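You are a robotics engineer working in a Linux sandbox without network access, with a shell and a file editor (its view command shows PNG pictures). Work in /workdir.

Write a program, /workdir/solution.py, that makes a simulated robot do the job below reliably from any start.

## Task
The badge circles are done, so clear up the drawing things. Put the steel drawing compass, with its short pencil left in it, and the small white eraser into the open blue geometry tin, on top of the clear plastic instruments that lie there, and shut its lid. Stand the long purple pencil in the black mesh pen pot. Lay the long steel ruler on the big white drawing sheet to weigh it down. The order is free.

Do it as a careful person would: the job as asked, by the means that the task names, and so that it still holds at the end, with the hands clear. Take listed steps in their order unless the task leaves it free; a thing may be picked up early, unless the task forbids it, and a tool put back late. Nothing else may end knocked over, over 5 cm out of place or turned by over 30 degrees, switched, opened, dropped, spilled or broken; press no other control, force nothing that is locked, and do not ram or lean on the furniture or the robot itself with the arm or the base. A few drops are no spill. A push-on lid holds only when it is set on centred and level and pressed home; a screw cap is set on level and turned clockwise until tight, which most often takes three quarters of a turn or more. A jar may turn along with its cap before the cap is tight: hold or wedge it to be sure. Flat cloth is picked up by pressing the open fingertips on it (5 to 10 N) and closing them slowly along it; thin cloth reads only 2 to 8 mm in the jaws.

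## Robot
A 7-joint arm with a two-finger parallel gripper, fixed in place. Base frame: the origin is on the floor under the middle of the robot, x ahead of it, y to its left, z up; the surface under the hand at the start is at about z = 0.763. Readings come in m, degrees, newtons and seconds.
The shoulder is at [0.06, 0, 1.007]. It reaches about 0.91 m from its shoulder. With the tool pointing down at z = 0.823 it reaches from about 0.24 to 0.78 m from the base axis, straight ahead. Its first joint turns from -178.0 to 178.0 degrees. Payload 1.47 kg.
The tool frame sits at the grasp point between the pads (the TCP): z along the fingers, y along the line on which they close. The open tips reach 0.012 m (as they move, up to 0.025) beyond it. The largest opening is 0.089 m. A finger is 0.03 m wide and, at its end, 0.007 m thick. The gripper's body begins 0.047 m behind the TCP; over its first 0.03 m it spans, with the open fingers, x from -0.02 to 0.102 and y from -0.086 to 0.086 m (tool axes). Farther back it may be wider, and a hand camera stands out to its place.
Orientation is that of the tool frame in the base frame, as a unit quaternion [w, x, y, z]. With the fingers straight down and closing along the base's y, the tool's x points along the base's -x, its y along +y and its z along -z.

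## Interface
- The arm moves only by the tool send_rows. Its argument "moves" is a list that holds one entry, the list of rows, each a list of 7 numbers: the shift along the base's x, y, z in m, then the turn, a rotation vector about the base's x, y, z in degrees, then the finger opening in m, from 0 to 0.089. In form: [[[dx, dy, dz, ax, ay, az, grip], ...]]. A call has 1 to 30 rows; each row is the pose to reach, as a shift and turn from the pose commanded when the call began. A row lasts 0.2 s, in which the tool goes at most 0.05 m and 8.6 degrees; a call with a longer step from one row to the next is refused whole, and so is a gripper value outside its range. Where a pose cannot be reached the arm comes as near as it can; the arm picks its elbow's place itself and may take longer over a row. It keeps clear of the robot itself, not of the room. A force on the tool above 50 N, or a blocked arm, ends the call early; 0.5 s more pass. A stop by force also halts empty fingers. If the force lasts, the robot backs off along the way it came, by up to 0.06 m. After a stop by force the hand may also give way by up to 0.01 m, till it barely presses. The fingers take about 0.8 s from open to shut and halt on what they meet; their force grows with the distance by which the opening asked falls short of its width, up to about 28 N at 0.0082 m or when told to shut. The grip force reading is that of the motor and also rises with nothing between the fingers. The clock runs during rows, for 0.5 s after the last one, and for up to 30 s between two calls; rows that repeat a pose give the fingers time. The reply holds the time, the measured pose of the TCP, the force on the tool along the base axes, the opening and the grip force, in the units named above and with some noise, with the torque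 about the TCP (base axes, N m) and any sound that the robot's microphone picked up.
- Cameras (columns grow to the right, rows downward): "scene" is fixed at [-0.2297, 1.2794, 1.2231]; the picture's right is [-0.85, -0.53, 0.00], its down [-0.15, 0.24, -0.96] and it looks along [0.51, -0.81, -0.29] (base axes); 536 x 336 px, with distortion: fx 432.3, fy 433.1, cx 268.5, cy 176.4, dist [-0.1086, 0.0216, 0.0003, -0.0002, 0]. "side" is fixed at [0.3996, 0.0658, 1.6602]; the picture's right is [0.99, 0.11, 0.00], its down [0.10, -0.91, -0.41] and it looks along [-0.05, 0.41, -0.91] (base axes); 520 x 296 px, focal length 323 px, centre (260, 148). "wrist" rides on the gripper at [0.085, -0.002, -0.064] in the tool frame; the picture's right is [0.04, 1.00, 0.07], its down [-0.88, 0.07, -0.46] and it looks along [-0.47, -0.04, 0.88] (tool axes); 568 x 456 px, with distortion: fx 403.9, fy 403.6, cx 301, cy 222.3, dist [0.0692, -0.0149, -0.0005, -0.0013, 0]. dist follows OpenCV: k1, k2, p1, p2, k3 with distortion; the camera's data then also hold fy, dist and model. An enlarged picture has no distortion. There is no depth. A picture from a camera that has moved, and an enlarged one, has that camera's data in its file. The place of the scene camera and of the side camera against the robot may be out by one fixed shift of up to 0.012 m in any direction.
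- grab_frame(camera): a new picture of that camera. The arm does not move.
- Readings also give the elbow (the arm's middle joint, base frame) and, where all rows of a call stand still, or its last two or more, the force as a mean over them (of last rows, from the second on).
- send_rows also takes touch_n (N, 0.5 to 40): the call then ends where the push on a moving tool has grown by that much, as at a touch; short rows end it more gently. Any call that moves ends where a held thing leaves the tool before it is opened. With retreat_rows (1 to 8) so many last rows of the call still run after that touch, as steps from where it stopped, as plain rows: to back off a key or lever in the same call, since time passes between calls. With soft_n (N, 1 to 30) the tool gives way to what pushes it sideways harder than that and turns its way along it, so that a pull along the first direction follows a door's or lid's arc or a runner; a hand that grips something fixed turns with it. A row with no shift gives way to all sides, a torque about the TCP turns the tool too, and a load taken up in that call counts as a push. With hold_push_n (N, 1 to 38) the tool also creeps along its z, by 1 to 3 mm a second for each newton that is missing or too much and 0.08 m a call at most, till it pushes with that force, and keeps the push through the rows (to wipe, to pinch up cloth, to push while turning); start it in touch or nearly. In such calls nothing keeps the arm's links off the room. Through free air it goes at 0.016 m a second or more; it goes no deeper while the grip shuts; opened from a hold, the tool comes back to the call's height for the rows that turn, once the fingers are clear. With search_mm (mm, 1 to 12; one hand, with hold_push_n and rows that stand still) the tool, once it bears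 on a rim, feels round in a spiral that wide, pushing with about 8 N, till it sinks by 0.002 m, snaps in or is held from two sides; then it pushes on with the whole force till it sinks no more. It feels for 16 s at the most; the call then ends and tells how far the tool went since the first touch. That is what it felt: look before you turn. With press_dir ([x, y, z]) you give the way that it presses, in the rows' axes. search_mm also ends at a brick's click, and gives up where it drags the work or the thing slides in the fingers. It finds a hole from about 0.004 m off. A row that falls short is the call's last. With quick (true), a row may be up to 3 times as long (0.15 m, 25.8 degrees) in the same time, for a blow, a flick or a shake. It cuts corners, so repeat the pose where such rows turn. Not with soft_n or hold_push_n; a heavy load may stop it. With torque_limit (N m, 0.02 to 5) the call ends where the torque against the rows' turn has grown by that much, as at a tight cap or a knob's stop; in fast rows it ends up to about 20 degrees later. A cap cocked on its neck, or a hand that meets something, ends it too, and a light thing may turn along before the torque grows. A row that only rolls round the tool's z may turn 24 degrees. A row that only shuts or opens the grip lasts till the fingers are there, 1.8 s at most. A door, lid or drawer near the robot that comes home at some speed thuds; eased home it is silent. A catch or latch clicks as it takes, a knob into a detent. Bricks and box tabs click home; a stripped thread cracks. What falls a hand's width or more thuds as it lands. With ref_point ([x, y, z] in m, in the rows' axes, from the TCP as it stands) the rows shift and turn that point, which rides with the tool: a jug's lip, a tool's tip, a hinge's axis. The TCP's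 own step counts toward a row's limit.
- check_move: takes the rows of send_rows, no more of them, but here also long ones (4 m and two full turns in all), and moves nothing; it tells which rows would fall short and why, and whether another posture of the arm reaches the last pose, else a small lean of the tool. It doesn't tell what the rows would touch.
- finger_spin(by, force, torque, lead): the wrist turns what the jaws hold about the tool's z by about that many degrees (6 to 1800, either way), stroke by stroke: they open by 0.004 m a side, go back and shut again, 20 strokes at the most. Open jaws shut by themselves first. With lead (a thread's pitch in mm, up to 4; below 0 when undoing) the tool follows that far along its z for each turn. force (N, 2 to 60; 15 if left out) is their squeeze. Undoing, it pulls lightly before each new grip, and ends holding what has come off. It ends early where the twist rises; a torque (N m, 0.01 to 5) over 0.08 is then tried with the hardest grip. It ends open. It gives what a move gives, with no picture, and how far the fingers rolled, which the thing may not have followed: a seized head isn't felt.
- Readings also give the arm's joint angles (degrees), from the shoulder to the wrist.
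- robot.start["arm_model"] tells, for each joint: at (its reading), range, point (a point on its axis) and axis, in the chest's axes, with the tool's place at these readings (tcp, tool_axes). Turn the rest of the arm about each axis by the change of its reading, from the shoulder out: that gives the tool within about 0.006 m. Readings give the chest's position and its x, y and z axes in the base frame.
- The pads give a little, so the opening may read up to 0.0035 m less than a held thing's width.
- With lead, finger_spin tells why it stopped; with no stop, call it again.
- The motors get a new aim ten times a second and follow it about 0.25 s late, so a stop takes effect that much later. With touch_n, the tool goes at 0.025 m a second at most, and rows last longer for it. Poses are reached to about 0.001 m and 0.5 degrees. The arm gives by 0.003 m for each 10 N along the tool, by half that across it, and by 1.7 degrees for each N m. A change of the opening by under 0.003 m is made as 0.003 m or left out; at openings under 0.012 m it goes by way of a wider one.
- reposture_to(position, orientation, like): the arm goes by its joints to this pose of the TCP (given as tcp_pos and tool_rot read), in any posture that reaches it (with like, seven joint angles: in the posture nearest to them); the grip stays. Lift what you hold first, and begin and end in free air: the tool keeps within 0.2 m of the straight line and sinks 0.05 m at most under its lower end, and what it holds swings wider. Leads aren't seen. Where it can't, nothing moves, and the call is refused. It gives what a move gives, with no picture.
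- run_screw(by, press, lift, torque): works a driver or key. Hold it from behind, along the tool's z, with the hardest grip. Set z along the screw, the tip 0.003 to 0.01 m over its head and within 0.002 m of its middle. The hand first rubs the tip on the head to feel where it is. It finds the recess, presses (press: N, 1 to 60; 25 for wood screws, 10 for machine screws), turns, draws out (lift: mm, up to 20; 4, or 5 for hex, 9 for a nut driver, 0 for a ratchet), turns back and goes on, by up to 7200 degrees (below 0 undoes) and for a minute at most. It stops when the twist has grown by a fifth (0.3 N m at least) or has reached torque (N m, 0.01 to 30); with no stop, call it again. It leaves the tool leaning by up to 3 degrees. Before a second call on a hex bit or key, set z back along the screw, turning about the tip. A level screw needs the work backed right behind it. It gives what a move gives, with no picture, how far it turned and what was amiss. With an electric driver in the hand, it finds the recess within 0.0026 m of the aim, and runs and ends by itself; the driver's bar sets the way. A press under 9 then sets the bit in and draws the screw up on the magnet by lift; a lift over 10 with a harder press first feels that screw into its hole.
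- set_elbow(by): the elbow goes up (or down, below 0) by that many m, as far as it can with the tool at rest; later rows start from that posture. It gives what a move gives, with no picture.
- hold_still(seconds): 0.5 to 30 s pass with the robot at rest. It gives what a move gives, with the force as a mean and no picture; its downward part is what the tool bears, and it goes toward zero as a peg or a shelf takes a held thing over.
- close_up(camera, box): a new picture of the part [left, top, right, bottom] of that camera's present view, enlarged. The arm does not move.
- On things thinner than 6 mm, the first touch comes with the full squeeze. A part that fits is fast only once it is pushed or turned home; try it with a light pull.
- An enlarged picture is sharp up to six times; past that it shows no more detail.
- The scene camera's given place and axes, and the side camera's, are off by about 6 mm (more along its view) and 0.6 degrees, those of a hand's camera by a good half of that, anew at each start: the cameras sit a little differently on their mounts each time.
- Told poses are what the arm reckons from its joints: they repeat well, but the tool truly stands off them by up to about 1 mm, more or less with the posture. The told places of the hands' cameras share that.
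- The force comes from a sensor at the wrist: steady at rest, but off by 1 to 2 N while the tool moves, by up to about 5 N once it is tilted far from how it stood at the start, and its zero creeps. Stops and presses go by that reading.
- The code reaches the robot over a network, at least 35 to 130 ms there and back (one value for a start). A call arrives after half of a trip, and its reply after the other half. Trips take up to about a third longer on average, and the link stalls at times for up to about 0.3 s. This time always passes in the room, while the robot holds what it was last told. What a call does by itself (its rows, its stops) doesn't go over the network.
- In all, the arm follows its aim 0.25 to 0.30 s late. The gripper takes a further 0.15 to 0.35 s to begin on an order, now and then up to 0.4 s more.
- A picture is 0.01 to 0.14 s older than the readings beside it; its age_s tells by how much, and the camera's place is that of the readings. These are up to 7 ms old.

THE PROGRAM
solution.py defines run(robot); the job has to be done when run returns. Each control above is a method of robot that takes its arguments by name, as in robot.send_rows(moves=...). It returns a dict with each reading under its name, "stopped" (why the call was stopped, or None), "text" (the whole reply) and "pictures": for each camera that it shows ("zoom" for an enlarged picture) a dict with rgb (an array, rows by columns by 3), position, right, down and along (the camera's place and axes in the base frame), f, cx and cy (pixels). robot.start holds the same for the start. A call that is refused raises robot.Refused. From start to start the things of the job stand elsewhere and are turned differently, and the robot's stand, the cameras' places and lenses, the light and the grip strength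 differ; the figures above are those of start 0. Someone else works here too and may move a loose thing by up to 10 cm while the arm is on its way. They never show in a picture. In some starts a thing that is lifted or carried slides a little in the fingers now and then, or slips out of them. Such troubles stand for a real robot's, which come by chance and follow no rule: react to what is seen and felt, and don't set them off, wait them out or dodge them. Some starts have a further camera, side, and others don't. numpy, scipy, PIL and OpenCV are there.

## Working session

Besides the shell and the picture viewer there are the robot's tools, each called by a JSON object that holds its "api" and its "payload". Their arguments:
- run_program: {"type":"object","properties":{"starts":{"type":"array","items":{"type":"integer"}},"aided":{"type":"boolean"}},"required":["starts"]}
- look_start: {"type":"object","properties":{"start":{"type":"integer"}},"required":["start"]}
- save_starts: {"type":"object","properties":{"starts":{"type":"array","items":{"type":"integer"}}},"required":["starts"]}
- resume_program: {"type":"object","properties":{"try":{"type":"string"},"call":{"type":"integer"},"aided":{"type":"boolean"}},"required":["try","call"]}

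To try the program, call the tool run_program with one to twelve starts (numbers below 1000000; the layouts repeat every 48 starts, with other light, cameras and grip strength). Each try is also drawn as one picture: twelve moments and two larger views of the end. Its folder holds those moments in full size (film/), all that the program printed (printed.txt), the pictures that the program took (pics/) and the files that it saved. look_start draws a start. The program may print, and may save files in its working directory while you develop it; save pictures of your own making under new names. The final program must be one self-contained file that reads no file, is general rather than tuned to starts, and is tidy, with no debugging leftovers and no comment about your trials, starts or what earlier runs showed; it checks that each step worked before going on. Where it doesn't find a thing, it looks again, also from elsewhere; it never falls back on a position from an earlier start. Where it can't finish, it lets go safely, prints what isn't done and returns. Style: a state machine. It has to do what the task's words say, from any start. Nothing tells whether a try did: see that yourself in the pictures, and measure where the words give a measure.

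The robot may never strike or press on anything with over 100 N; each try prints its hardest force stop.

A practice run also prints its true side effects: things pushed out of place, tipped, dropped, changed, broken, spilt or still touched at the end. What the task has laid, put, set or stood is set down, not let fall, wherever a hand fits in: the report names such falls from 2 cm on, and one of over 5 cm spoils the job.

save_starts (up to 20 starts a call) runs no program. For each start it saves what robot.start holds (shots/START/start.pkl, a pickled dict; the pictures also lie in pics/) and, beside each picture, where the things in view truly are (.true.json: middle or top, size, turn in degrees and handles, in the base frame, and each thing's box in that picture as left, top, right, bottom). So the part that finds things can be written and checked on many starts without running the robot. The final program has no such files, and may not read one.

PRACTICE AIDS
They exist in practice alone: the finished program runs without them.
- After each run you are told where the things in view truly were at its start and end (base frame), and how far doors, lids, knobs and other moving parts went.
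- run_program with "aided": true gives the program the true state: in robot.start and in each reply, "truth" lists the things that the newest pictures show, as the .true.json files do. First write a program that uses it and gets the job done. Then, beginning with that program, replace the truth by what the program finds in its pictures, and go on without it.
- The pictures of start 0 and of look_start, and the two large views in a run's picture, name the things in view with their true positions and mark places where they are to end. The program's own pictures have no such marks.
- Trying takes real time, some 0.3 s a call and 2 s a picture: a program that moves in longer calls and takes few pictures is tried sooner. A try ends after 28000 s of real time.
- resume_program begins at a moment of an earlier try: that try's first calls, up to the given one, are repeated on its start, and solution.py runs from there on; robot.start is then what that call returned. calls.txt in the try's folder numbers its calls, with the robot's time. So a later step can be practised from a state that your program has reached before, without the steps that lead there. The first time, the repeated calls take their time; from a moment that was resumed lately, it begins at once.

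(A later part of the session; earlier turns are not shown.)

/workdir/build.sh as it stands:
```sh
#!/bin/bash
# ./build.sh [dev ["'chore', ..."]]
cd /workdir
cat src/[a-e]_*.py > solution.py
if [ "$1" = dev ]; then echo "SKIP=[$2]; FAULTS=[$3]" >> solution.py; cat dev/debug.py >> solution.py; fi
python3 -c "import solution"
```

View /workdir/runs/054_start371/film.png

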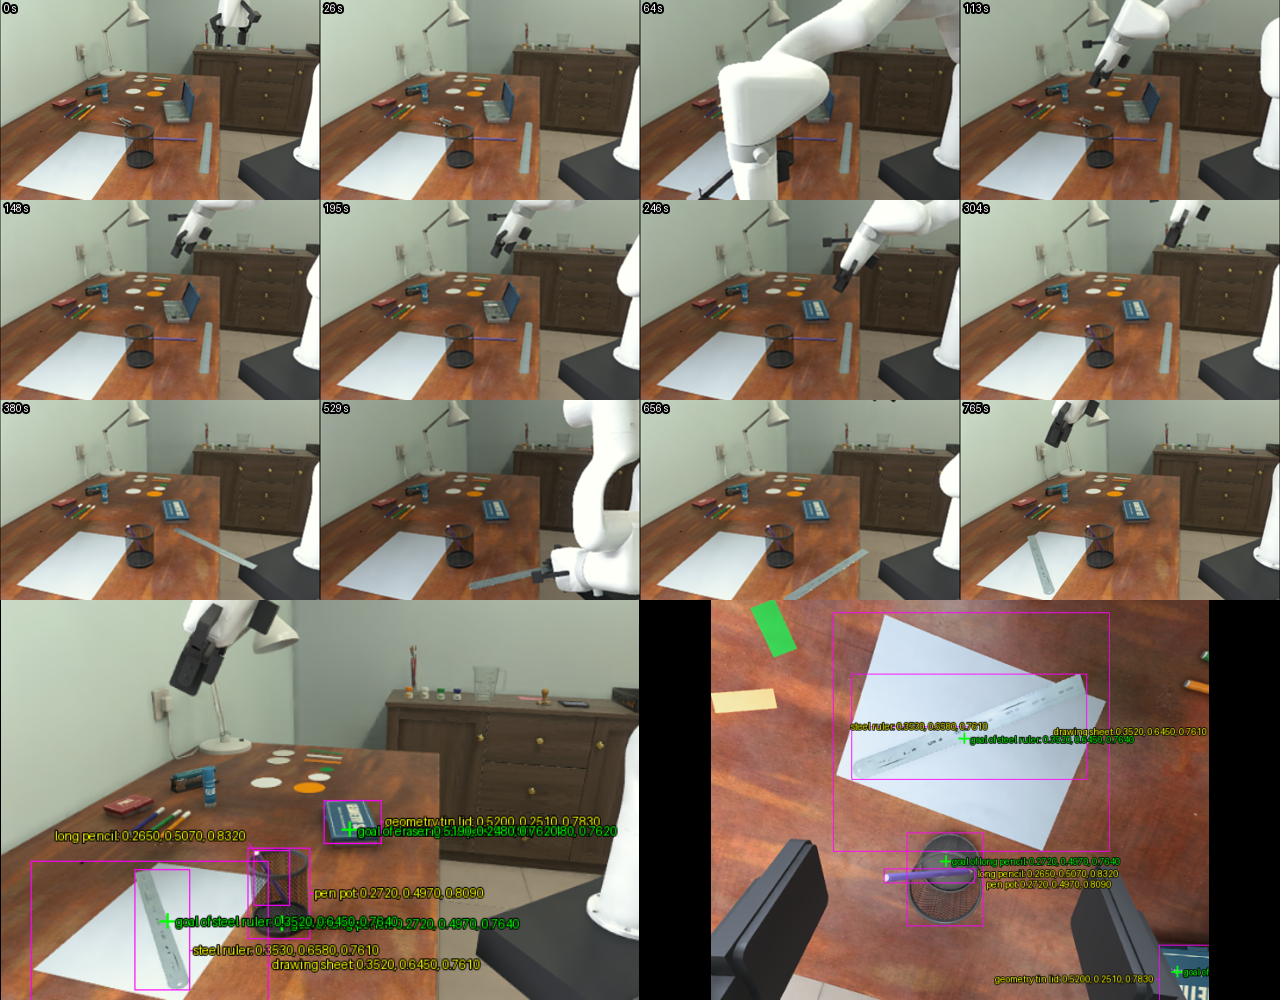

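```bash
cd /workdir; ./build.sh && wc -l solution.py && grep -n -i -E 'truth|pickle|open\(|debug|SKIP|FAULTS|start [0-9]' solution.py; tail -5 solution.py; md5sum solution.py; python3 -m pyflakes solution.py 2>&1 | head
```

```text
1572 solution.py
719:                   defaults=[(0, 0, 0)])
        return pose.raised(self.desk.z + 0.004 - pose.world(hand_points(opening))[:, 2].min())


def run(robot):
    Job(robot).run()
22fd12131f6a2844d5988b9e34cb7035  solution.py
python3.13: No module named pyflakes
```

{"api": "run_program", "payload": {"starts": [36,37,38,39,40,41,42,43,44,45,46,47]}}

```text
start 36: the program ran to its end; ended at 417 s after 239 calls; force stops 0; side effects: none; picture: runs/055_start36/film.png
truly, at the start (base frame, m): drawing compass middle [0.632, 0.375, 0.766], turned -52.0 degrees; geometry tin inside top [0.512, 0.071, 0.762], turned 68.0 degrees; eraser middle [0.713, 0.171, 0.767], turned -105.0 degrees; geometry tin lid middle [0.464, 0.09, 0.83], turned to 96.6 degrees (shut 0.0, open 115.0); long pencil middle [0.424, 0.295, 0.764], turned 71.0 degrees; pen pot top [0.269, 0.501, 0.765], turned 99.0 degrees; steel ruler middle [0.326, 0.25, 0.761], turned -53.0 degrees; drawing sheet middle [0.495, 0.584, 0.761], its own corners [[0.322, 0.639, 0.761], [0.501, 0.403, 0.761], [0.668, 0.529, 0.761], [0.489, 0.766, 0.761]], 100% lying open; protractor middle [0.498, 0.035, 0.763], turned 70.0 degrees; geometry tin middle [0.512, 0.071, 0.772], turned 68.0 degrees; set square middle [0.532, 0.12, 0.763], turned 68.0 degrees
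truly, at the end (base frame, m): drawing compass middle [0.514, 0.052, 0.769], turned -3.0 degrees; geometry tin inside top [0.513, 0.071, 0.762], turned 69.0 degrees; eraser middle [0.537, 0.13, 0.77], turned 159.0 degrees; geometry tin lid middle [0.515, 0.069, 0.783], turned to -0.0 degrees (shut 0.0, open 115.0); long pencil middle [0.262, 0.512, 0.832], turned -45.0 degrees; pen pot top [0.269, 0.501, 0.765], turned 99.0 degrees; steel ruler middle [0.499, 0.597, 0.761], turned -27.0 degrees; drawing sheet middle [0.495, 0.584, 0.761], its own corners [[0.321, 0.639, 0.761], [0.501, 0.402, 0.761], [0.668, 0.529, 0.761], [0.489, 0.766, 0.761]], 100% lying open; pen pot middle [0.269, 0.501, 0.81], turned 99.0 degrees
truly, parts that move: geometry tin lid turns from 0 (shut) to 115 (open) degrees: 96.6 at the start, -0 to 110.9 on the way, -0 at the end; right table drawer slides from 0 (shut) to 300 (open) mm: 0 at the start, 0 to 0 on the way, 0 at the end; compass head turns from 0 (shut) to 48 (open) degrees: 11.8 at the start, 11.8 to 11.8 on the way, 11.8 at the end; compass needle leg turns from 6 (shut) to 90 (open) degrees: 23.6 at the start, 23.6 to 23.6 on the way, 23.6 at the end; compass clamp nut turns from 0 (shut) to 180 (open) degrees: 0 at the start, 0 to 0 on the way, 0 at the end; left table drawer slides from 0 (shut) to 300 (open) mm: 0 at the start, 0 to 0 on the way, 0 at the end

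start 37: the program ran to its end; ended at 416 s after 233 calls; force stops 0; side effects: none; picture: runs/055_start37/film.png
truly, at the start (base frame, m): drawing compass middle [0.673, 0.396, 0.772], turned -65.0 degrees; geometry tin inside top [0.602, 0.126, 0.769], turned 149.0 degrees; eraser middle [0.776, 0.143, 0.773], turned 21.0 degrees; geometry tin lid middle [0.577, 0.085, 0.837], turned to 91.0 degrees (shut 0.0, open 115.0); long pencil middle [0.45, 0.367, 0.77], turned 51.0 degrees; pen pot top [0.263, 0.511, 0.771], turned 96.0 degrees; steel ruler middle [0.307, 0.304, 0.767], turned 129.0 degrees; drawing sheet middle [0.537, 0.589, 0.767], its own corners [[0.364, 0.645, 0.767], [0.542, 0.407, 0.767], [0.71, 0.533, 0.767], [0.533, 0.771, 0.767]], 100% lying open; geometry tin middle [0.602, 0.126, 0.778], turned 149.0 degrees; set square middle [0.556, 0.153, 0.769], turned 149.0 degrees; protractor middle [0.635, 0.106, 0.769], turned 151.0 degrees
truly, at the end (base frame, m): drawing compass middle [0.589, 0.132, 0.775], turned -103.0 degrees; geometry tin inside top [0.604, 0.125, 0.769], turned 149.0 degrees; eraser middle [0.659, 0.095, 0.776], turned 59.0 degrees; geometry tin lid middle [0.605, 0.128, 0.789], turned to -0.0 degrees (shut 0.0, open 115.0); long pencil middle [0.256, 0.521, 0.838], turned -43.0 degrees; pen pot top [0.263, 0.511, 0.771], turned 96.0 degrees; steel ruler middle [0.544, 0.601, 0.767], turned 155.0 degrees; drawing sheet middle [0.538, 0.59, 0.767], its own corners [[0.365, 0.647, 0.767], [0.541, 0.408, 0.767], [0.71, 0.533, 0.767], [0.534, 0.772, 0.767]], 100% lying open; pen pot middle [0.263, 0.511, 0.816], turned 96.0 degrees
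truly, parts that move: geometry tin lid turns from 0 (shut) to 115 (open) degrees: 91 at the start, -0 to 109.7 on the way, -0 at the end; compass head turns from 0 (shut) to 48 (open) degrees: 11.8 at the start, 11.8 to 11.8 on the way, 11.8 at the end; compass clamp nut turns from 0 (shut) to 180 (open) degrees: 0 at the start, 0 to 0 on the way, 0 at the end; compass needle leg turns from 6 (shut) to 90 (open) degrees: 23.6 at the start, 23.6 to 23.6 on the way, 23.6 at the end; left table drawer slides from 0 (shut) to 300 (open) mm: 0 at the start, 0 to 0 on the way, 0 at the end; right table drawer slides from 0 (shut) to 300 (open) mm: 0 at the start, 0 to 0 on the way, 0 at the end

start 38: the program ran to its end; ended at 442 s after 247 calls; force stops 0; side effects: none; picture: runs/055_start38/film.png
truly, at the start (base frame, m): drawing compass middle [0.603, 0.495, 0.768], turned -25.0 degrees; geometry tin inside top [0.564, 0.217, 0.765], turned 127.0 degrees; eraser middle [0.786, 0.356, 0.769], turned -180.0 degrees; geometry tin lid middle [0.514, 0.178, 0.829], turned to 110.8 degrees (shut 0.0, open 115.0); long pencil middle [0.389, 0.387, 0.766], turned 83.0 degrees; pen pot top [0.108, 0.626, 0.767], turned -32.0 degrees; steel ruler middle [0.28, 0.316, 0.763], turned 141.0 degrees; drawing sheet middle [0.436, 0.663, 0.763], its own corners [[0.256, 0.689, 0.763], [0.472, 0.485, 0.763], [0.616, 0.637, 0.763], [0.401, 0.841, 0.763]], 100% lying open; protractor middle [0.588, 0.186, 0.766], turned 129.0 degrees; geometry tin middle [0.564, 0.217, 0.774], turned 127.0 degrees; set square middle [0.532, 0.259, 0.766], turned 127.0 degrees; right table drawer middle [0.782, 0.108, 0.668], slid to 0.0 (shut 0.0, open 0.3); large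 paper disc middle [0.843, 0.213, 0.763], its own corners [[0.803, 0.211, 0.763], [0.845, 0.174, 0.763], [0.882, 0.215, 0.763], [0.841, 0.253, 0.763]], 100% lying open
truly, at the end (base frame, m): geometry tin inside top [0.566, 0.217, 0.765], turned 127.0 degrees; eraser middle [0.603, 0.167, 0.772], turned -142.0 degrees; geometry tin lid middle [0.568, 0.219, 0.786], turned to -0.0 degrees (shut 0.0, open 115.0); long pencil middle [0.098, 0.633, 0.834], turned -28.0 degrees; pen pot top [0.108, 0.626, 0.767], turned -32.0 degrees; steel ruler middle [0.451, 0.667, 0.764], turned 110.0 degrees; drawing sheet middle [0.436, 0.663, 0.763], its own corners [[0.257, 0.689, 0.763], [0.472, 0.484, 0.763], [0.616, 0.636, 0.763], [0.401, 0.841, 0.763]], 100% lying open; pen pot middle [0.108, 0.626, 0.812], turned -32.0 degrees
truly, parts that move: geometry tin lid turns from 0 (shut) to 115 (open) degrees: 110.8 at the start, -0 to 110.8 on the way, -0 at the end; right table drawer slides from 0 (shut) to 300 (open) mm: 0 at the start, 0 to 0 on the way, 0 at the end; left table drawer slides from 0 (shut) to 300 (open) mm: 0 at the start, 0 to 0 on the way, 0 at the end; compass head turns from 0 (shut) to 48 (open) degrees: 11.8 at the start, 11.8 to 11.8 on the way, 11.8 at the end; compass needle leg turns from 6 (shut) to 90 (open) degrees: 23.6 at the start, 23.6 to 23.6 on the way, 23.6 at the end; compass clamp nut turns from 0 (shut) to 180 (open) degrees: 0 at the start, 0 to 0 on the way, 0 at the end; glue stick knob turns from 0 (shut) to 180 (open) degrees: -0 at the start, -0 to -0 on the way, -0 at the end

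start 39: the program ran to its end; ended at 408 s after 234 calls; force stops 0; side effects: none; picture: runs/055_start39/film.png
truly, at the start (base frame, m): drawing compass middle [0.555, 0.42, 0.759], turned -35.0 degrees; geometry tin inside top [0.498, 0.207, 0.755], turned 129.0 degrees; eraser middle [0.651, 0.237, 0.759], turned -128.0 degrees; geometry tin lid middle [0.451, 0.168, 0.821], turned to 107.2 degrees (shut 0.0, open 115.0); long pencil middle [0.316, 0.353, 0.757], turned -93.0 degrees; pen pot top [0.166, 0.556, 0.757], turned 57.0 degrees; steel ruler middle [0.279, 0.252, 0.754], turned -48.0 degrees; drawing sheet middle [0.39, 0.62, 0.754], its own corners [[0.211, 0.652, 0.754], [0.418, 0.44, 0.754], [0.569, 0.587, 0.754], [0.361, 0.799, 0.754]], 100% lying open; protractor middle [0.523, 0.176, 0.756], turned 131.0 degrees; geometry tin middle [0.498, 0.207, 0.764], turned 129.0 degrees; set square middle [0.465, 0.248, 0.756], turned 129.0 degrees
truly, at the end (base frame, m): drawing compass middle [0.485, 0.218, 0.762], turned -123.0 degrees; geometry tin inside top [0.498, 0.207, 0.755], turned 129.0 degrees; eraser middle [0.54, 0.16, 0.763], turned -141.0 degrees; geometry tin lid middle [0.501, 0.209, 0.776], turned to -0.0 degrees (shut 0.0, open 115.0); long pencil middle [0.152, 0.562, 0.827], turned 143.0 degrees; pen pot top [0.166, 0.556, 0.757], turned 57.0 degrees; steel ruler middle [0.405, 0.623, 0.754], turned -72.0 degrees; drawing sheet middle [0.39, 0.62, 0.754], its own corners [[0.211, 0.653, 0.754], [0.418, 0.44, 0.754], [0.569, 0.587, 0.754], [0.361, 0.799, 0.754]], 100% lying open; pen pot middle [0.166, 0.556, 0.802], turned 57.0 degrees
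truly, parts that move: geometry tin lid turns from 0 (shut) to 115 (open) degrees: 107.2 at the start, -0 to 107.3 on the way, -0 at the end; compass head turns from 0 (shut) to 48 (open) degrees: 11.8 at the start, 11.8 to 11.8 on the way, 11.8 at the end; compass needle leg turns from 6 (shut) to 90 (open) degrees: 23.6 at the start, 23.6 to 23.6 on the way, 23.6 at the end; compass clamp nut turns from 0 (shut) to 180 (open) degrees: 0 at the start, 0 to 0 on the way, 0 at the end

start 40: the program ran to its end; ended at 406 s after 227 calls; force stops 0; side effects: none; picture: runs/055_start40/film.png
truly, at the start (base frame, m): drawing compass middle [0.631, 0.418, 0.763], turned -53.0 degrees; geometry tin inside top [0.559, 0.201, 0.76], turned 134.0 degrees; eraser middle [0.678, 0.244, 0.764], turned -125.0 degrees; geometry tin lid middle [0.516, 0.16, 0.826], turned to 105.7 degrees (shut 0.0, open 115.0); long pencil middle [0.434, 0.358, 0.762], turned 111.0 degrees; pen pot top [0.191, 0.453, 0.762], turned 47.0 degrees; steel ruler middle [0.372, 0.233, 0.758], turned 128.0 degrees; drawing sheet middle [0.489, 0.624, 0.758], its own corners [[0.316, 0.681, 0.758], [0.493, 0.443, 0.758], [0.662, 0.568, 0.758], [0.485, 0.806, 0.758]], 100% lying open; geometry tin middle [0.559, 0.201, 0.769], turned 134.0 degrees; set square middle [0.522, 0.239, 0.761], turned 134.0 degrees; protractor middle [0.586, 0.174, 0.761], turned 136.0 degrees
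truly, at the end (base frame, m): drawing compass middle [0.547, 0.213, 0.767], turned -117.0 degrees; geometry tin inside top [0.56, 0.201, 0.76], turned 134.0 degrees; eraser middle [0.606, 0.158, 0.767], turned -136.0 degrees; geometry tin lid middle [0.562, 0.203, 0.781], turned to -0.0 degrees (shut 0.0, open 115.0); long pencil middle [0.183, 0.462, 0.829], turned -38.0 degrees; pen pot top [0.192, 0.453, 0.762], turned 47.0 degrees; steel ruler middle [0.503, 0.625, 0.759], turned 99.0 degrees; drawing sheet middle [0.488, 0.624, 0.758], its own corners [[0.315, 0.679, 0.758], [0.495, 0.442, 0.762], [0.662, 0.569, 0.758], [0.483, 0.806, 0.758]], 100% lying open; pen pot middle [0.192, 0.453, 0.807], turned 47.0 degrees
truly, parts that move: geometry tin lid turns from 0 (shut) to 115 (open) degrees: 105.7 at the start, -0 to 110.1 on the way, -0 at the end; right table drawer slides from 0 (shut) to 300 (open) mm: 0 at the start, 0 to 0 on the way, 0 at the end; compass head turns from 0 (shut) to 48 (open) degrees: 11.8 at the start, 11.8 to 11.8 on the way, 11.8 at the end; compass needle leg turns from 6 (shut) to 90 (open) degrees: 23.6 at the start, 23.6 to 23.6 on the way, 23.6 at the end; compass clamp nut turns from 0 (shut) to 180 (open) degrees: 0 at the start, 0 to 0 on the way, 0 at the end; left table drawer slides from 0 (shut) to 300 (open) mm: 0 at the start, 0 to 0 on the way, 0 at the end

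start 41: the program ran to its end; ended at 443 s after 242 calls; force stops 0; side effects: none; picture: runs/055_start41/film.png
truly, at the start (base frame, m): drawing compass middle [0.509, 0.42, 0.774], turned -37.0 degrees; geometry tin inside top [0.466, 0.212, 0.77], turned 144.0 degrees; eraser middle [0.584, 0.237, 0.774], turned 45.0 degrees; geometry tin lid middle [0.439, 0.174, 0.839], turned to 89.9 degrees (shut 0.0, open 115.0); long pencil middle [0.337, 0.362, 0.772], turned -18.0 degrees; pen pot top [0.189, 0.505, 0.772], turned 92.0 degrees; steel ruler middle [0.241, 0.242, 0.769], turned 134.0 degrees; drawing sheet middle [0.373, 0.61, 0.769], its own corners [[0.196, 0.652, 0.769], [0.392, 0.429, 0.769], [0.55, 0.568, 0.769], [0.354, 0.791, 0.769]], 100% lying open; geometry tin middle [0.466, 0.212, 0.779], turned 144.0 degrees; protractor middle [0.497, 0.189, 0.771], turned 146.0 degrees; set square middle [0.423, 0.243, 0.771], turned 144.0 degrees; compass head middle [0.471, 0.409, 0.774], turned to 11.8 degrees (shut 0.0, open 48.0)
truly, at the end (base frame, m): drawing compass middle [0.451, 0.219, 0.777], turned -108.0 degrees; geometry tin inside top [0.466, 0.212, 0.77], turned 144.0 degrees; eraser middle [0.519, 0.177, 0.778], turned 54.0 degrees; geometry tin lid middle [0.468, 0.214, 0.791], turned to -0.0 degrees (shut 0.0, open 115.0); long pencil middle [0.178, 0.51, 0.839], turned -30.0 degrees; pen pot top [0.189, 0.505, 0.772], turned 92.0 degrees; steel ruler middle [0.377, 0.621, 0.769], turned 158.0 degrees; drawing sheet middle [0.373, 0.61, 0.769], its own corners [[0.196, 0.652, 0.769], [0.392, 0.429, 0.769], [0.55, 0.568, 0.769], [0.354, 0.791, 0.769]], 100% lying open; pen pot middle [0.189, 0.505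, 0.817], turned 92.0 degrees
truly, parts that move: geometry tin lid turns from 0 (shut) to 115 (open) degrees: 89.9 at the start, -0 to 110.1 on the way, -0 at the end; compass head turns from 0 (shut) to 48 (open) degrees: 11.8 at the start, 11.8 to 11.8 on the way, 11.8 at the end; compass needle leg turns from 6 (shut) to 90 (open) degrees: 23.6 at the start, 23.6 to 23.6 on the way, 23.6 at the end; compass clamp nut turns from 0 (shut) to 180 (open) degrees: 0 at the start, 0 to 0 on the way, 0 at the end

start 42: the program ran to its end; ended at 439 s after 245 calls; force stops 0; side effects: none; picture: runs/055_start42/film.png
truly, at the start (base frame, m): drawing compass middle [0.487, 0.487, 0.756], turned -29.0 degrees; geometry tin inside top [0.461, 0.237, 0.752], turned 131.0 degrees; eraser middle [0.701, 0.371, 0.756], turned -166.0 degrees; geometry tin lid middle [0.422, 0.202, 0.82], turned to 96.8 degrees (shut 0.0, open 115.0); long pencil middle [0.316, 0.336, 0.754], turned -153.0 degrees; pen pot top [0.159, 0.43, 0.754], turned 68.0 degrees; steel ruler middle [0.229, 0.29, 0.751], turned -40.0 degrees; drawing sheet middle [0.326, 0.664, 0.751], its own corners [[0.145, 0.685, 0.751], [0.366, 0.487, 0.751], [0.506, 0.644, 0.751], [0.285, 0.842, 0.751]], 100% lying open; pen pot middle [0.159, 0.43, 0.799], turned 68.0 degrees; set square middle [0.426, 0.277, 0.753], turned 131.0 degrees; left table drawer middle [0.214, 0.521, 0.656], slid to 0.0 (shut 0.0, open 0.3); geometry tin middle [0.461, 0.237, 0.761], turned 131.0 degrees; compass head middle [0.45, 0.47, 0.756], turned to 11.8 degrees (shut 0.0, open 48.0); protractor middle [0.486, 0.208, 0.753], turned 133.0 degrees; compass needle leg middle [0.472, 0.503, 0.754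], turned to 23.6 degrees (shut 6.0, open 90.0)
truly, at the end (base frame, m): drawing compass middle [0.449, 0.253, 0.759], turned -119.0 degrees; geometry tin inside top [0.461, 0.241, 0.752], turned 132.0 degrees; eraser middle [0.505, 0.195, 0.76], turned -138.0 degrees; geometry tin lid middle [0.463, 0.243, 0.773], turned to -0.0 degrees (shut 0.0, open 115.0); long pencil middle [0.14, 0.444, 0.831], turned 146.0 degrees; pen pot top [0.159, 0.43, 0.754], turned 68.0 degrees; steel ruler middle [0.328, 0.676, 0.751], turned -16.0 degrees; drawing sheet middle [0.326, 0.664, 0.751], its own corners [[0.145, 0.685, 0.751], [0.366, 0.487, 0.751], [0.506, 0.643, 0.751], [0.285, 0.842, 0.751]], 100% lying open; pen pot middle [0.159, 0.43, 0.799], turned 68.0 degrees
truly, parts that move: geometry tin lid turns from 0 (shut) to 115 (open) degrees: 96.8 at the start, -0 to 110.4 on the way, -0 at the end; left table drawer slides from 0 (shut) to 300 (open) mm: 0 at the start, 0 to 0 on the way, 0 at the end; compass head turns from 0 (shut) to 48 (open) degrees: 11.8 at the start, 11.8 to 11.8 on the way, 11.8 at the end; compass needle leg turns from 6 (shut) to 90 (open) degrees: 23.6 at the start, 23.6 to 23.6 on the way, 23.6 at the end; right table drawer slides from 0 (shut) to 300 (open) mm: 0 at the start, 0 to 0 on the way, 0 at the end; compass clamp nut turns from 0 (shut) to 180 (open) degrees: 0 at the start, 0 to 0 on the way, 0 at the end; glue stick knob turns from 0 (shut) to 180 (open) degrees: -0 at the start, -0 to -0 on the way, -0 at the end

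start 43: the program ran to its end; ended at 426 s after 238 calls; force stops 0; side effects: none; picture: runs/055_start43/film.png
truly, at the start (base frame, m): drawing compass middle [0.506, 0.43, 0.764], turned -43.0 degrees; geometry tin inside top [0.493, 0.153, 0.76], turned 73.0 degrees; eraser middle [0.676, 0.284, 0.765], turned 74.0 degrees; geometry tin lid middle [0.45, 0.166, 0.829], turned to 88.9 degrees (shut 0.0, open 115.0); long pencil middle [0.31, 0.349, 0.762], turned 144.0 degrees; pen pot top [0.054, 0.503, 0.763], turned -167.0 degrees; steel ruler middle [0.221, 0.273, 0.759], turned -45.0 degrees; drawing sheet middle [0.35, 0.63, 0.759], its own corners [[0.173, 0.67, 0.759], [0.372, 0.449, 0.759], [0.528, 0.59, 0.759], [0.329, 0.811, 0.759]], 100% lying open; geometry tin middle [0.493, 0.153, 0.77], turned 73.0 degrees; protractor middle [0.482, 0.116, 0.761], turned 75.0 degrees; set square middle [0.508, 0.204, 0.761], turned 73.0 degrees; compass head middle [0.467, 0.423, 0.764], turned to 11.8 degrees (shut 0.0, open 48.0); short pencil middle [0.524, 0.43, 0.764], turned 32.0 degrees; compass clamp nut middle [0.542, 0.432, 0.764], turned to 0.0 degrees (shut 0.0, open 180.0); compass needle leg middle [0.496, 0.449, 0.762], turned to 23.6 degrees (shut 6.0, open 90.0); large paper disc middle [0.721, 0.15, 0.759], its own corners [[0.681, 0.151, 0.759], [0.72, 0.111, 0.759], [0.761, 0.149, 0.759], [0.722, 0.191, 0.759]], 100% lying open
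truly, at the end (base frame, m): drawing compass middle [0.497, 0.136, 0.767], turned 2.0 degrees; geometry tin inside top [0.494, 0.153, 0.76], turned 73.0 degrees; eraser middle [0.514, 0.213, 0.768], turned -17.0 degrees; geometry tin lid middle [0.497, 0.152, 0.781], turned to -0.0 degrees (shut 0.0, open 115.0); long pencil middle [0.032, 0.51, 0.839], turned 163.0 degrees; pen pot top [0.055, 0.503, 0.763], turned -167.0 degrees; steel ruler middle [0.366, 0.633, 0.759], turned -75.0 degrees; drawing sheet middle [0.347, 0.629, 0.759], its own corners [[0.168, 0.662, 0.759], [0.374, 0.449, 0.759], [0.525, 0.595, 0.759], [0.319, 0.808, 0.759]], 100% lying open; pen pot middle [0.055, 0.503, 0.808], turned -167.0 degrees
truly, parts that move: geometry tin lid turns from 0 (shut) to 115 (open) degrees: 88.9 at the start, -0 to 110.7 on the way, -0 at the end; compass head turns from 0 (shut) to 48 (open) degrees: 11.8 at the start, 11.8 to 11.8 on the way, 11.8 at the end; compass clamp nut turns from 0 (shut) to 180 (open) degrees: 0 at the start, 0 to 0 on the way, 0 at the end; compass needle leg turns from 6 (shut) to 90 (open) degrees: 23.6 at the start, 23.6 to 23.6 on the way, 23.6 at the end; right table drawer slides from 0 (shut) to 300 (open) mm: 0 at the start, 0 to 0 on the way, 0 at the end; glue stick knob turns from 0 (shut) to 180 (open) degrees: -0 at the start, -0 to -0 on the way, -0 at the end

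start 44: the program ran to its end; ended at 669 s after 390 calls; force stops 0; side effects: none; picture: runs/055_start44/film.png
truly, at the start (base frame, m): drawing compass middle [0.657, 0.397, 0.772], turned -49.0 degrees; geometry tin inside top [0.588, 0.247, 0.768], turned 126.0 degrees; eraser middle [0.809, 0.248, 0.772], turned -132.0 degrees; geometry tin lid middle [0.544, 0.214, 0.835], turned to 100.0 degrees (shut 0.0, open 115.0); long pencil middle [0.429, 0.379, 0.77], turned 5.0 degrees; pen pot top [0.172, 0.502, 0.77], turned -158.0 degrees; steel ruler middle [0.435, 0.143, 0.767], turned 126.0 degrees; drawing sheet middle [0.509, 0.606, 0.766], its own corners [[0.334, 0.655, 0.766], [0.521, 0.424, 0.766], [0.684, 0.556, 0.766], [0.497, 0.787, 0.766]], 100% lying open; pen pot middle [0.172, 0.502, 0.815], turned -158.0 degrees; set square middle [0.557, 0.289, 0.769], turned 126.0 degrees; left table drawer middle [0.376, 0.481, 0.671], slid to 0.0 (shut 0.0, open 0.3); geometry tin middle [0.588, 0.247, 0.777], turned 126.0 degrees; compass head middle [0.617, 0.394, 0.772], turned to 11.8 degrees (shut 0.0, open 48.0); protractor middle [0.611, 0.215, 0.769], turned 128.0 degrees
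truly, at the end (base frame, m): drawing compass middle [0.578, 0.26, 0.775], turned -126.0 degrees; geometry tin inside top [0.589, 0.247, 0.768], turned 126.0 degrees; eraser middle [0.629, 0.197, 0.776], turned -143.0 degrees; geometry tin lid middle [0.592, 0.249, 0.789], turned to -0.0 degrees (shut 0.0, open 115.0); long pencil middle [0.163, 0.51, 0.837], turned -37.0 degrees; pen pot top [0.172, 0.502, 0.77], turned -158.0 degrees; steel ruler middle [0.512, 0.618, 0.767], turned 155.0 degrees; drawing sheet middle [0.509, 0.605, 0.766], its own corners [[0.333, 0.653, 0.766], [0.522, 0.424, 0.766], [0.684, 0.557, 0.766], [0.496, 0.787, 0.766]], 100% lying open; pen pot middle [0.172, 0.502, 0.815], turned -158.0 degrees; compass head middle [0.566, 0.298, 0.775], turned to 11.8 degrees (shut 0.0, open 48.0); set square middle [0.558, 0.29, 0.769], turned 126.0 degrees
truly, parts that move: geometry tin lid turns from 0 (shut) to 115 (open) degrees: 100 at the start, -0 to 110.6 on the way, -0 at the end; left table drawer slides from 0 (shut) to 300 (open) mm: 0 at the start, 0 to 0 on the way, 0 at the end; compass head turns from 0 (shut) to 48 (open) degrees: 11.8 at the start, 11.8 to 11.8 on the way, 11.8 at the end; compass needle leg turns from 6 (shut) to 90 (open) degrees: 23.6 at the start, 23.6 to 23.6 on the way, 23.6 at the end; compass clamp nut turns from 0 (shut) to 180 (open) degrees: 0 at the start, 0 to 0 on the way, 0 at the end; glue stick knob turns from 0 (shut) to 180 (open) degrees: -0 at the start, -0 to -0 on the way, -0 at the end; stapler arm turns from 0 (shut) to 6 (open) degrees: -0 at the start, -0 to -0 on the way, -0 at the end
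ruler: the ruler is no longer where it was
ruler: the arm was stopped in row 20: the held thing left the tool; the commanded pose is now the measured one

start 45: the program ran to its end; ended at 469 s after 272 calls; force stops 0; side effects: none; picture: runs/055_start45/film.png
truly, at the start (base frame, m): drawing compass middle [0.507, 0.45, 0.759], turned -34.0 degrees; geometry tin inside top [0.465, 0.243, 0.755], turned 144.0 degrees; eraser middle [0.616, 0.313, 0.759], turned -100.0 degrees; geometry tin lid middle [0.43, 0.194, 0.821], turned to 106.7 degrees (shut 0.0, open 115.0); long pencil middle [0.365, 0.362, 0.757], turned 40.0 degrees; pen pot top [0.043, 0.536, 0.757], turned -20.0 degrees; steel ruler middle [0.234, 0.273, 0.754], turned -41.0 degrees; drawing sheet middle [0.339, 0.643, 0.754], its own corners [[0.161, 0.678, 0.754], [0.366, 0.463, 0.754], [0.518, 0.608, 0.754], [0.313, 0.823, 0.754]], 100% lying open; set square middle [0.422, 0.274, 0.756], turned 144.0 degrees; geometry tin middle [0.465, 0.243, 0.764], turned 144.0 degrees; compass head middle [0.47, 0.437, 0.759], turned to 11.8 degrees (shut 0.0, open 48.0); protractor middle [0.497, 0.22, 0.756], turned 146.0 degrees; pen pot middle [0.043, 0.536, 0.802], turned -20.0 degrees; compass needle leg middle [0.495, 0.467, 0.757], turned to 23.6 degrees (shut 6.0, open 90.0); short pencil middle [0.525, 0.453, 0.759], turned 41.0 degrees
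truly, at the end (base frame, m): drawing compass middle [0.451, 0.251, 0.762], turned -107.0 degrees; geometry tin inside top [0.466, 0.244, 0.755], turned 144.0 degrees; eraser middle [0.518, 0.208, 0.763], turned -126.0 degrees; geometry tin lid middle [0.467, 0.246, 0.776], turned to -0.0 degrees (shut 0.0, open 115.0); long pencil middle [0.032, 0.54, 0.824], turned -21.0 degrees; pen pot top [0.043, 0.536, 0.757], turned -20.0 degrees; steel ruler middle [0.354, 0.647, 0.754], turned -75.0 degrees; drawing sheet middle [0.339, 0.643, 0.754], its own corners [[0.16, 0.676, 0.754], [0.367, 0.463, 0.754], [0.518, 0.609, 0.754], [0.311, 0.822, 0.754]], 100% lying open; pen pot middle [0.043, 0.536, 0.802], turned -20.0 degrees
truly, parts that move: geometry tin lid turns from 0 (shut) to 115 (open) degrees: 106.7 at the start, -0 to 106.8 on the way, -0 at the end; compass head turns from 0 (shut) to 48 (open) degrees: 11.8 at the start, 11.8 to 11.8 on the way, 11.8 at the end; compass needle leg turns from 6 (shut) to 90 (open) degrees: 23.6 at the start, 23.6 to 23.6 on the way, 23.6 at the end; compass clamp nut turns from 0 (shut) to 180 (open) degrees: 0 at the start, 0 to 0 on the way, 0 at the end

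start 46: the program ran to its end; ended at 508 s after 340 calls; force stops 0; side effects: none; picture: runs/055_start46/film.png
truly, at the start (base frame, m): drawing compass middle [0.576, 0.412, 0.759], turned -32.0 degrees; geometry tin inside top [0.522, 0.213, 0.756], turned 158.0 degrees; eraser middle [0.7, 0.292, 0.76], turned -168.0 degrees; geometry tin lid middle [0.503, 0.165, 0.823], turned to 96.2 degrees (shut 0.0, open 115.0); long pencil middle [0.397, 0.37, 0.757], turned 169.0 degrees; pen pot top [0.358, 0.441, 0.758], turned -36.0 degrees; steel ruler middle [0.274, 0.272, 0.754], turned -49.0 degrees; drawing sheet middle [0.435, 0.603, 0.754], its own corners [[0.259, 0.646, 0.754], [0.453, 0.422, 0.754], [0.612, 0.559, 0.754], [0.417, 0.784, 0.754]], 100% lying open; geometry tin middle [0.522, 0.213, 0.765], turned 158.0 degrees; set square middle [0.473, 0.233, 0.756], turned 158.0 degrees; protractor middle [0.558, 0.198, 0.756], turned 160.0 degrees
truly, at the end (base frame, m): drawing compass middle [0.507, 0.218, 0.762], turned -94.0 degrees; geometry tin inside top [0.523, 0.213, 0.756], turned 158.0 degrees; eraser middle [0.582, 0.191, 0.763], turned -112.0 degrees; geometry tin lid middle [0.524, 0.216, 0.776], turned to -0.0 degrees (shut 0.0, open 115.0); long pencil middle [0.371, 0.441, 0.825], turned 170.0 degrees; pen pot top [0.358, 0.441, 0.758], turned -36.0 degrees; steel ruler middle [0.439, 0.618, 0.754], turned -10.0 degrees; drawing sheet middle [0.434, 0.603, 0.754], its own corners [[0.258, 0.646, 0.754], [0.452, 0.422, 0.754], [0.611, 0.559, 0.754], [0.416, 0.784, 0.754]], 100% lying open; pen pot middle [0.358, 0.441, 0.803], turned -36.0 degrees
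truly, parts that move: geometry tin lid turns from 0 (shut) to 115 (open) degrees: 96.2 at the start, -0 to 110.1 on the way, -0 at the end; compass head turns from 0 (shut) to 48 (open) degrees: 11.8 at the start, 11.8 to 11.8 on the way, 11.8 at the end; glue stick knob turns from 0 (shut) to 180 (open) degrees: -0 at the start, -0 to -0 on the way, -0 at the end; compass needle leg turns from 6 (shut) to 90 (open) degrees: 23.6 at the start, 23.6 to 23.6 on the way, 23.6 at the end; compass clamp nut turns from 0 (shut) to 180 (open) degrees: 0 at the start, 0 to 0 on the way, 0 at the end
ruler: the ruler is no longer where it was

start 47: the program ran to its end; ended at 435 s after 240 calls; force stops 0; side effects: none; picture: runs/055_start47/film.png
truly, at the start (base frame, m): drawing compass middle [0.548, 0.441, 0.764], turned -50.0 degrees; geometry tin inside top [0.506, 0.193, 0.76], turned 91.0 degrees; eraser middle [0.631, 0.257, 0.764], turned 17.0 degrees; geometry tin lid middle [0.447, 0.191, 0.827], turned to 104.5 degrees (shut 0.0, open 115.0); long pencil middle [0.393, 0.339, 0.762], turned 30.0 degrees; pen pot top [0.232, 0.386, 0.762], turned 93.0 degrees; steel ruler middle [0.258, 0.259, 0.759], turned -46.0 degrees; drawing sheet middle [0.4, 0.62, 0.759], its own corners [[0.222, 0.66, 0.759], [0.422, 0.44, 0.759], [0.577, 0.581, 0.759], [0.378, 0.801, 0.759]], 100% lying open; pen pot middle [0.232, 0.386, 0.807], turned 93.0 degrees; left table drawer middle [0.274, 0.489, 0.664], slid to 0.0 (shut 0.0, open 0.3); geometry tin middle [0.506, 0.193, 0.769], turned 91.0 degrees; set square middle [0.505, 0.246, 0.761], turned 91.0 degrees; compass head middle [0.508, 0.439, 0.764], turned to 11.8 degrees (shut 0.0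, open 48.0); protractor middle [0.507, 0.154, 0.761], turned 93.0 degrees
truly, at the end (base frame, m): drawing compass middle [0.519, 0.181, 0.767], turned 19.0 degrees; geometry tin inside top [0.509, 0.199, 0.76], turned 91.0 degrees; eraser middle [0.51, 0.262, 0.768], turned 1.0 degrees; geometry tin lid middle [0.512, 0.199, 0.781], turned to -0.0 degrees (shut 0.0, open 115.0); long pencil middle [0.224, 0.395, 0.83], turned -46.0 degrees; pen pot top [0.232, 0.386, 0.762], turned 93.0 degrees; steel ruler middle [0.404, 0.633, 0.759], turned -21.0 degrees; drawing sheet middle [0.399, 0.621, 0.759], its own corners [[0.222, 0.659, 0.759], [0.422, 0.44, 0.759], [0.577, 0.582, 0.759], [0.376, 0.801, 0.759]], 100% lying open; pen pot middle [0.232, 0.386, 0.807], turned 93.0 degrees
truly, parts that move: geometry tin lid turns from 0 (shut) to 115 (open) degrees: 104.5 at the start, -0 to 110.2 on the way, -0 at the end; left table drawer slides from 0 (shut) to 300 (open) mm: 0 at the start, 0 to 0 on the way, 0 at the end; compass head turns from 0 (shut) to 48 (open) degrees: 11.8 at the start, 11.8 to 11.8 on the way, 11.8 at the end; compass needle leg turns from 6 (shut) to 90 (open) degrees: 23.6 at the start, 23.6 to 23.6 on the way, 23.6 at the end; compass clamp nut turns from 0 (shut) to 180 (open) degrees: 0 at the start, 0 to 0 on the way, 0 at the end
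```

```bash
cd /workdir; for s in $(seq 36 47); do echo "== $s: $(cat runs/055_start$s/printed.txt | tr '\n' '|')"; done; ls runs/055_start38/film runs/055_start38/pics | head -70; python3 - <<'E'
from PIL import Image, ImageDraw
for name,ss in (('a',range(36,42)),('b',range(42,48))):
    W=Image.new('RGB',(1920,900))
    for i,s in enumerate(ss):
        im=Image.open(f'runs/055_start{s}/film.png').convert('RGB')
        w,h=im.size
        c=im.crop((0,int(h*0.6),w,h)).resize((960,300))
        ImageDraw.Draw(c).text((5,5),str(s),fill=(255,0,0))
        W.paste(c,((i%2)*960,(i//2)*300))
    W.save(f'tmp/final_{name}.png')
E
```

```text
== 36: 
== 37: 
== 38: 
== 39: 
== 40: 
== 41: 
== 42: 
== 43: 
== 44: ruler: the ruler is no longer where it was|ruler: the arm was stopped in row 20: the held thing left the tool; the commanded pose is now the measured one|
== 45: 
== 46: ruler: the ruler is no longer where it was|
== 47: 
runs/055_start38/film:
00_0s.png
01_23s.png
02_58s.png
03_82s.png
04_104s.png
05_138s.png
06_168s.png
07_213s.png
08_256s.png
09_304s.png
10_382s.png
11_442s.png

runs/055_start38/pics:
000_scene.json
000_scene.png
000_side.json
000_side.png
000_wrist.json
000_wrist.png
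005_wrist.json
005_wrist.png
008_wrist.json
008_wrist.png
013_wrist.json
013_wrist.png
017_wrist.json
017_wrist.png
022_wrist.json
022_wrist.png
026_wrist.json
026_wrist.png
030_wrist.json
030_wrist.png
034_wrist.json
034_wrist.png
043_wrist.json
043_wrist.png
047_wrist.json
047_wrist.png
052_wrist.json
052_wrist.png
065_wrist.json
065_wrist.png
075_wrist.json
075_wrist.png
079_wrist.json
079_wrist.png
083_wrist.json
083_wrist.png
086_wrist.json
086_wrist.png
089_wrist.json
089_wrist.png
093_wrist.json
093_wrist.png
096_wrist.json
096_wrist.png
100_wrist.json
100_wrist.png
103_wrist.json
103_wrist.png
107_wrist.json
107_wrist.png
119_wrist.json
119_wrist.png
130_wrist.json
130_wrist.png
140_wrist.json
```

View /workdir/runs/055_start38/film.png

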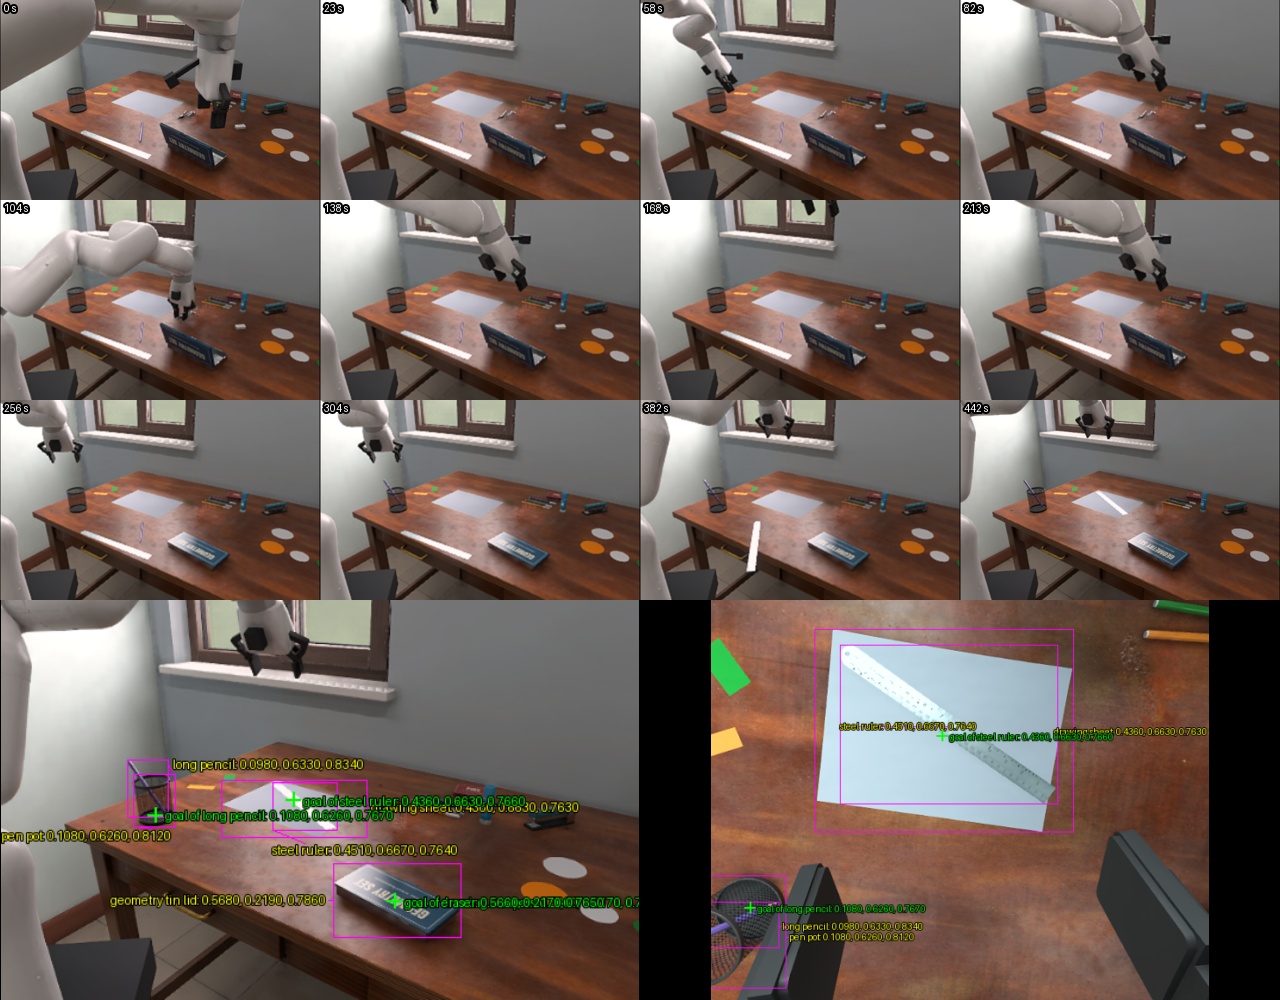

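```bash
cd /workdir; sed -n 1,3p runs/055_start38/calls.txt | cut -c1-200; grep -n -i click runs/055_start38/calls.txt | cut -c1-200 | head -3; for s in 36 38 44; do ls runs/055_start$s/pics | grep wrist.png | tr '\n' ' ' | sed 's/_wrist.png//g'; echo; done; sed -n 96,120p runs/055_start38/calls.txt | cut -c1-160
```

```text
1 3.7 s reposture_to
2 4.9 s send_rows
3 6.0 s send_rows
000 005 008 013 017 022 026 030 034 044 048 056 060 064 076 087 092 096 100 112 122 128 131 144 150 153 158 169 179 183 187 190 193 196 201 205 218 223 232 235 240 253 274 
000 005 008 013 017 022 026 030 034 043 047 052 065 075 079 083 086 089 093 096 100 103 107 119 130 140 143 146 158 163 166 170 182 191 194 197 201 204 208 211 215 227 233 242 245 249 262 282 
000 005 010 014 018 021 026 030 034 043 047 053 057 062 074 084 087 091 101 113 122 125 129 141 145 149 153 165 175 179 183 187 190 195 198 201 210 214 218 222 226 229 234 237 240 249 254 262 265 269 286 289 292 295 298 303 306 310 313 316 326 331 339 342 345 348 352 355 360 363 366 374 379 386 389 392 395 400 413 434 
96 184.2 s send_rows
97 185.3 s send_rows
98 185.5 s grab_frame
99 187.9 s send_rows
100 190.6 s send_rows
101 191.5 s send_rows
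102 193.0 s send_rows
103 194.5 s send_rows
104 194.6 s check_move
105 197.3 s send_rows
106 199.1 s send_rows
107 200.2 s send_rows
108 200.3 s grab_frame
109 202.3 s send_rows
110 204.4 s send_rows
111 205.3 s send_rows
112 206.6 s send_rows
113 209.6 s send_rows
114 213.3 s send_rows
115 214.4 s send_rows
116 214.6 s grab_frame
117 217.0 s send_rows
118 218.1 s send_rows
119 218.2 s grab_frame
120 222.0 s send_rows
```

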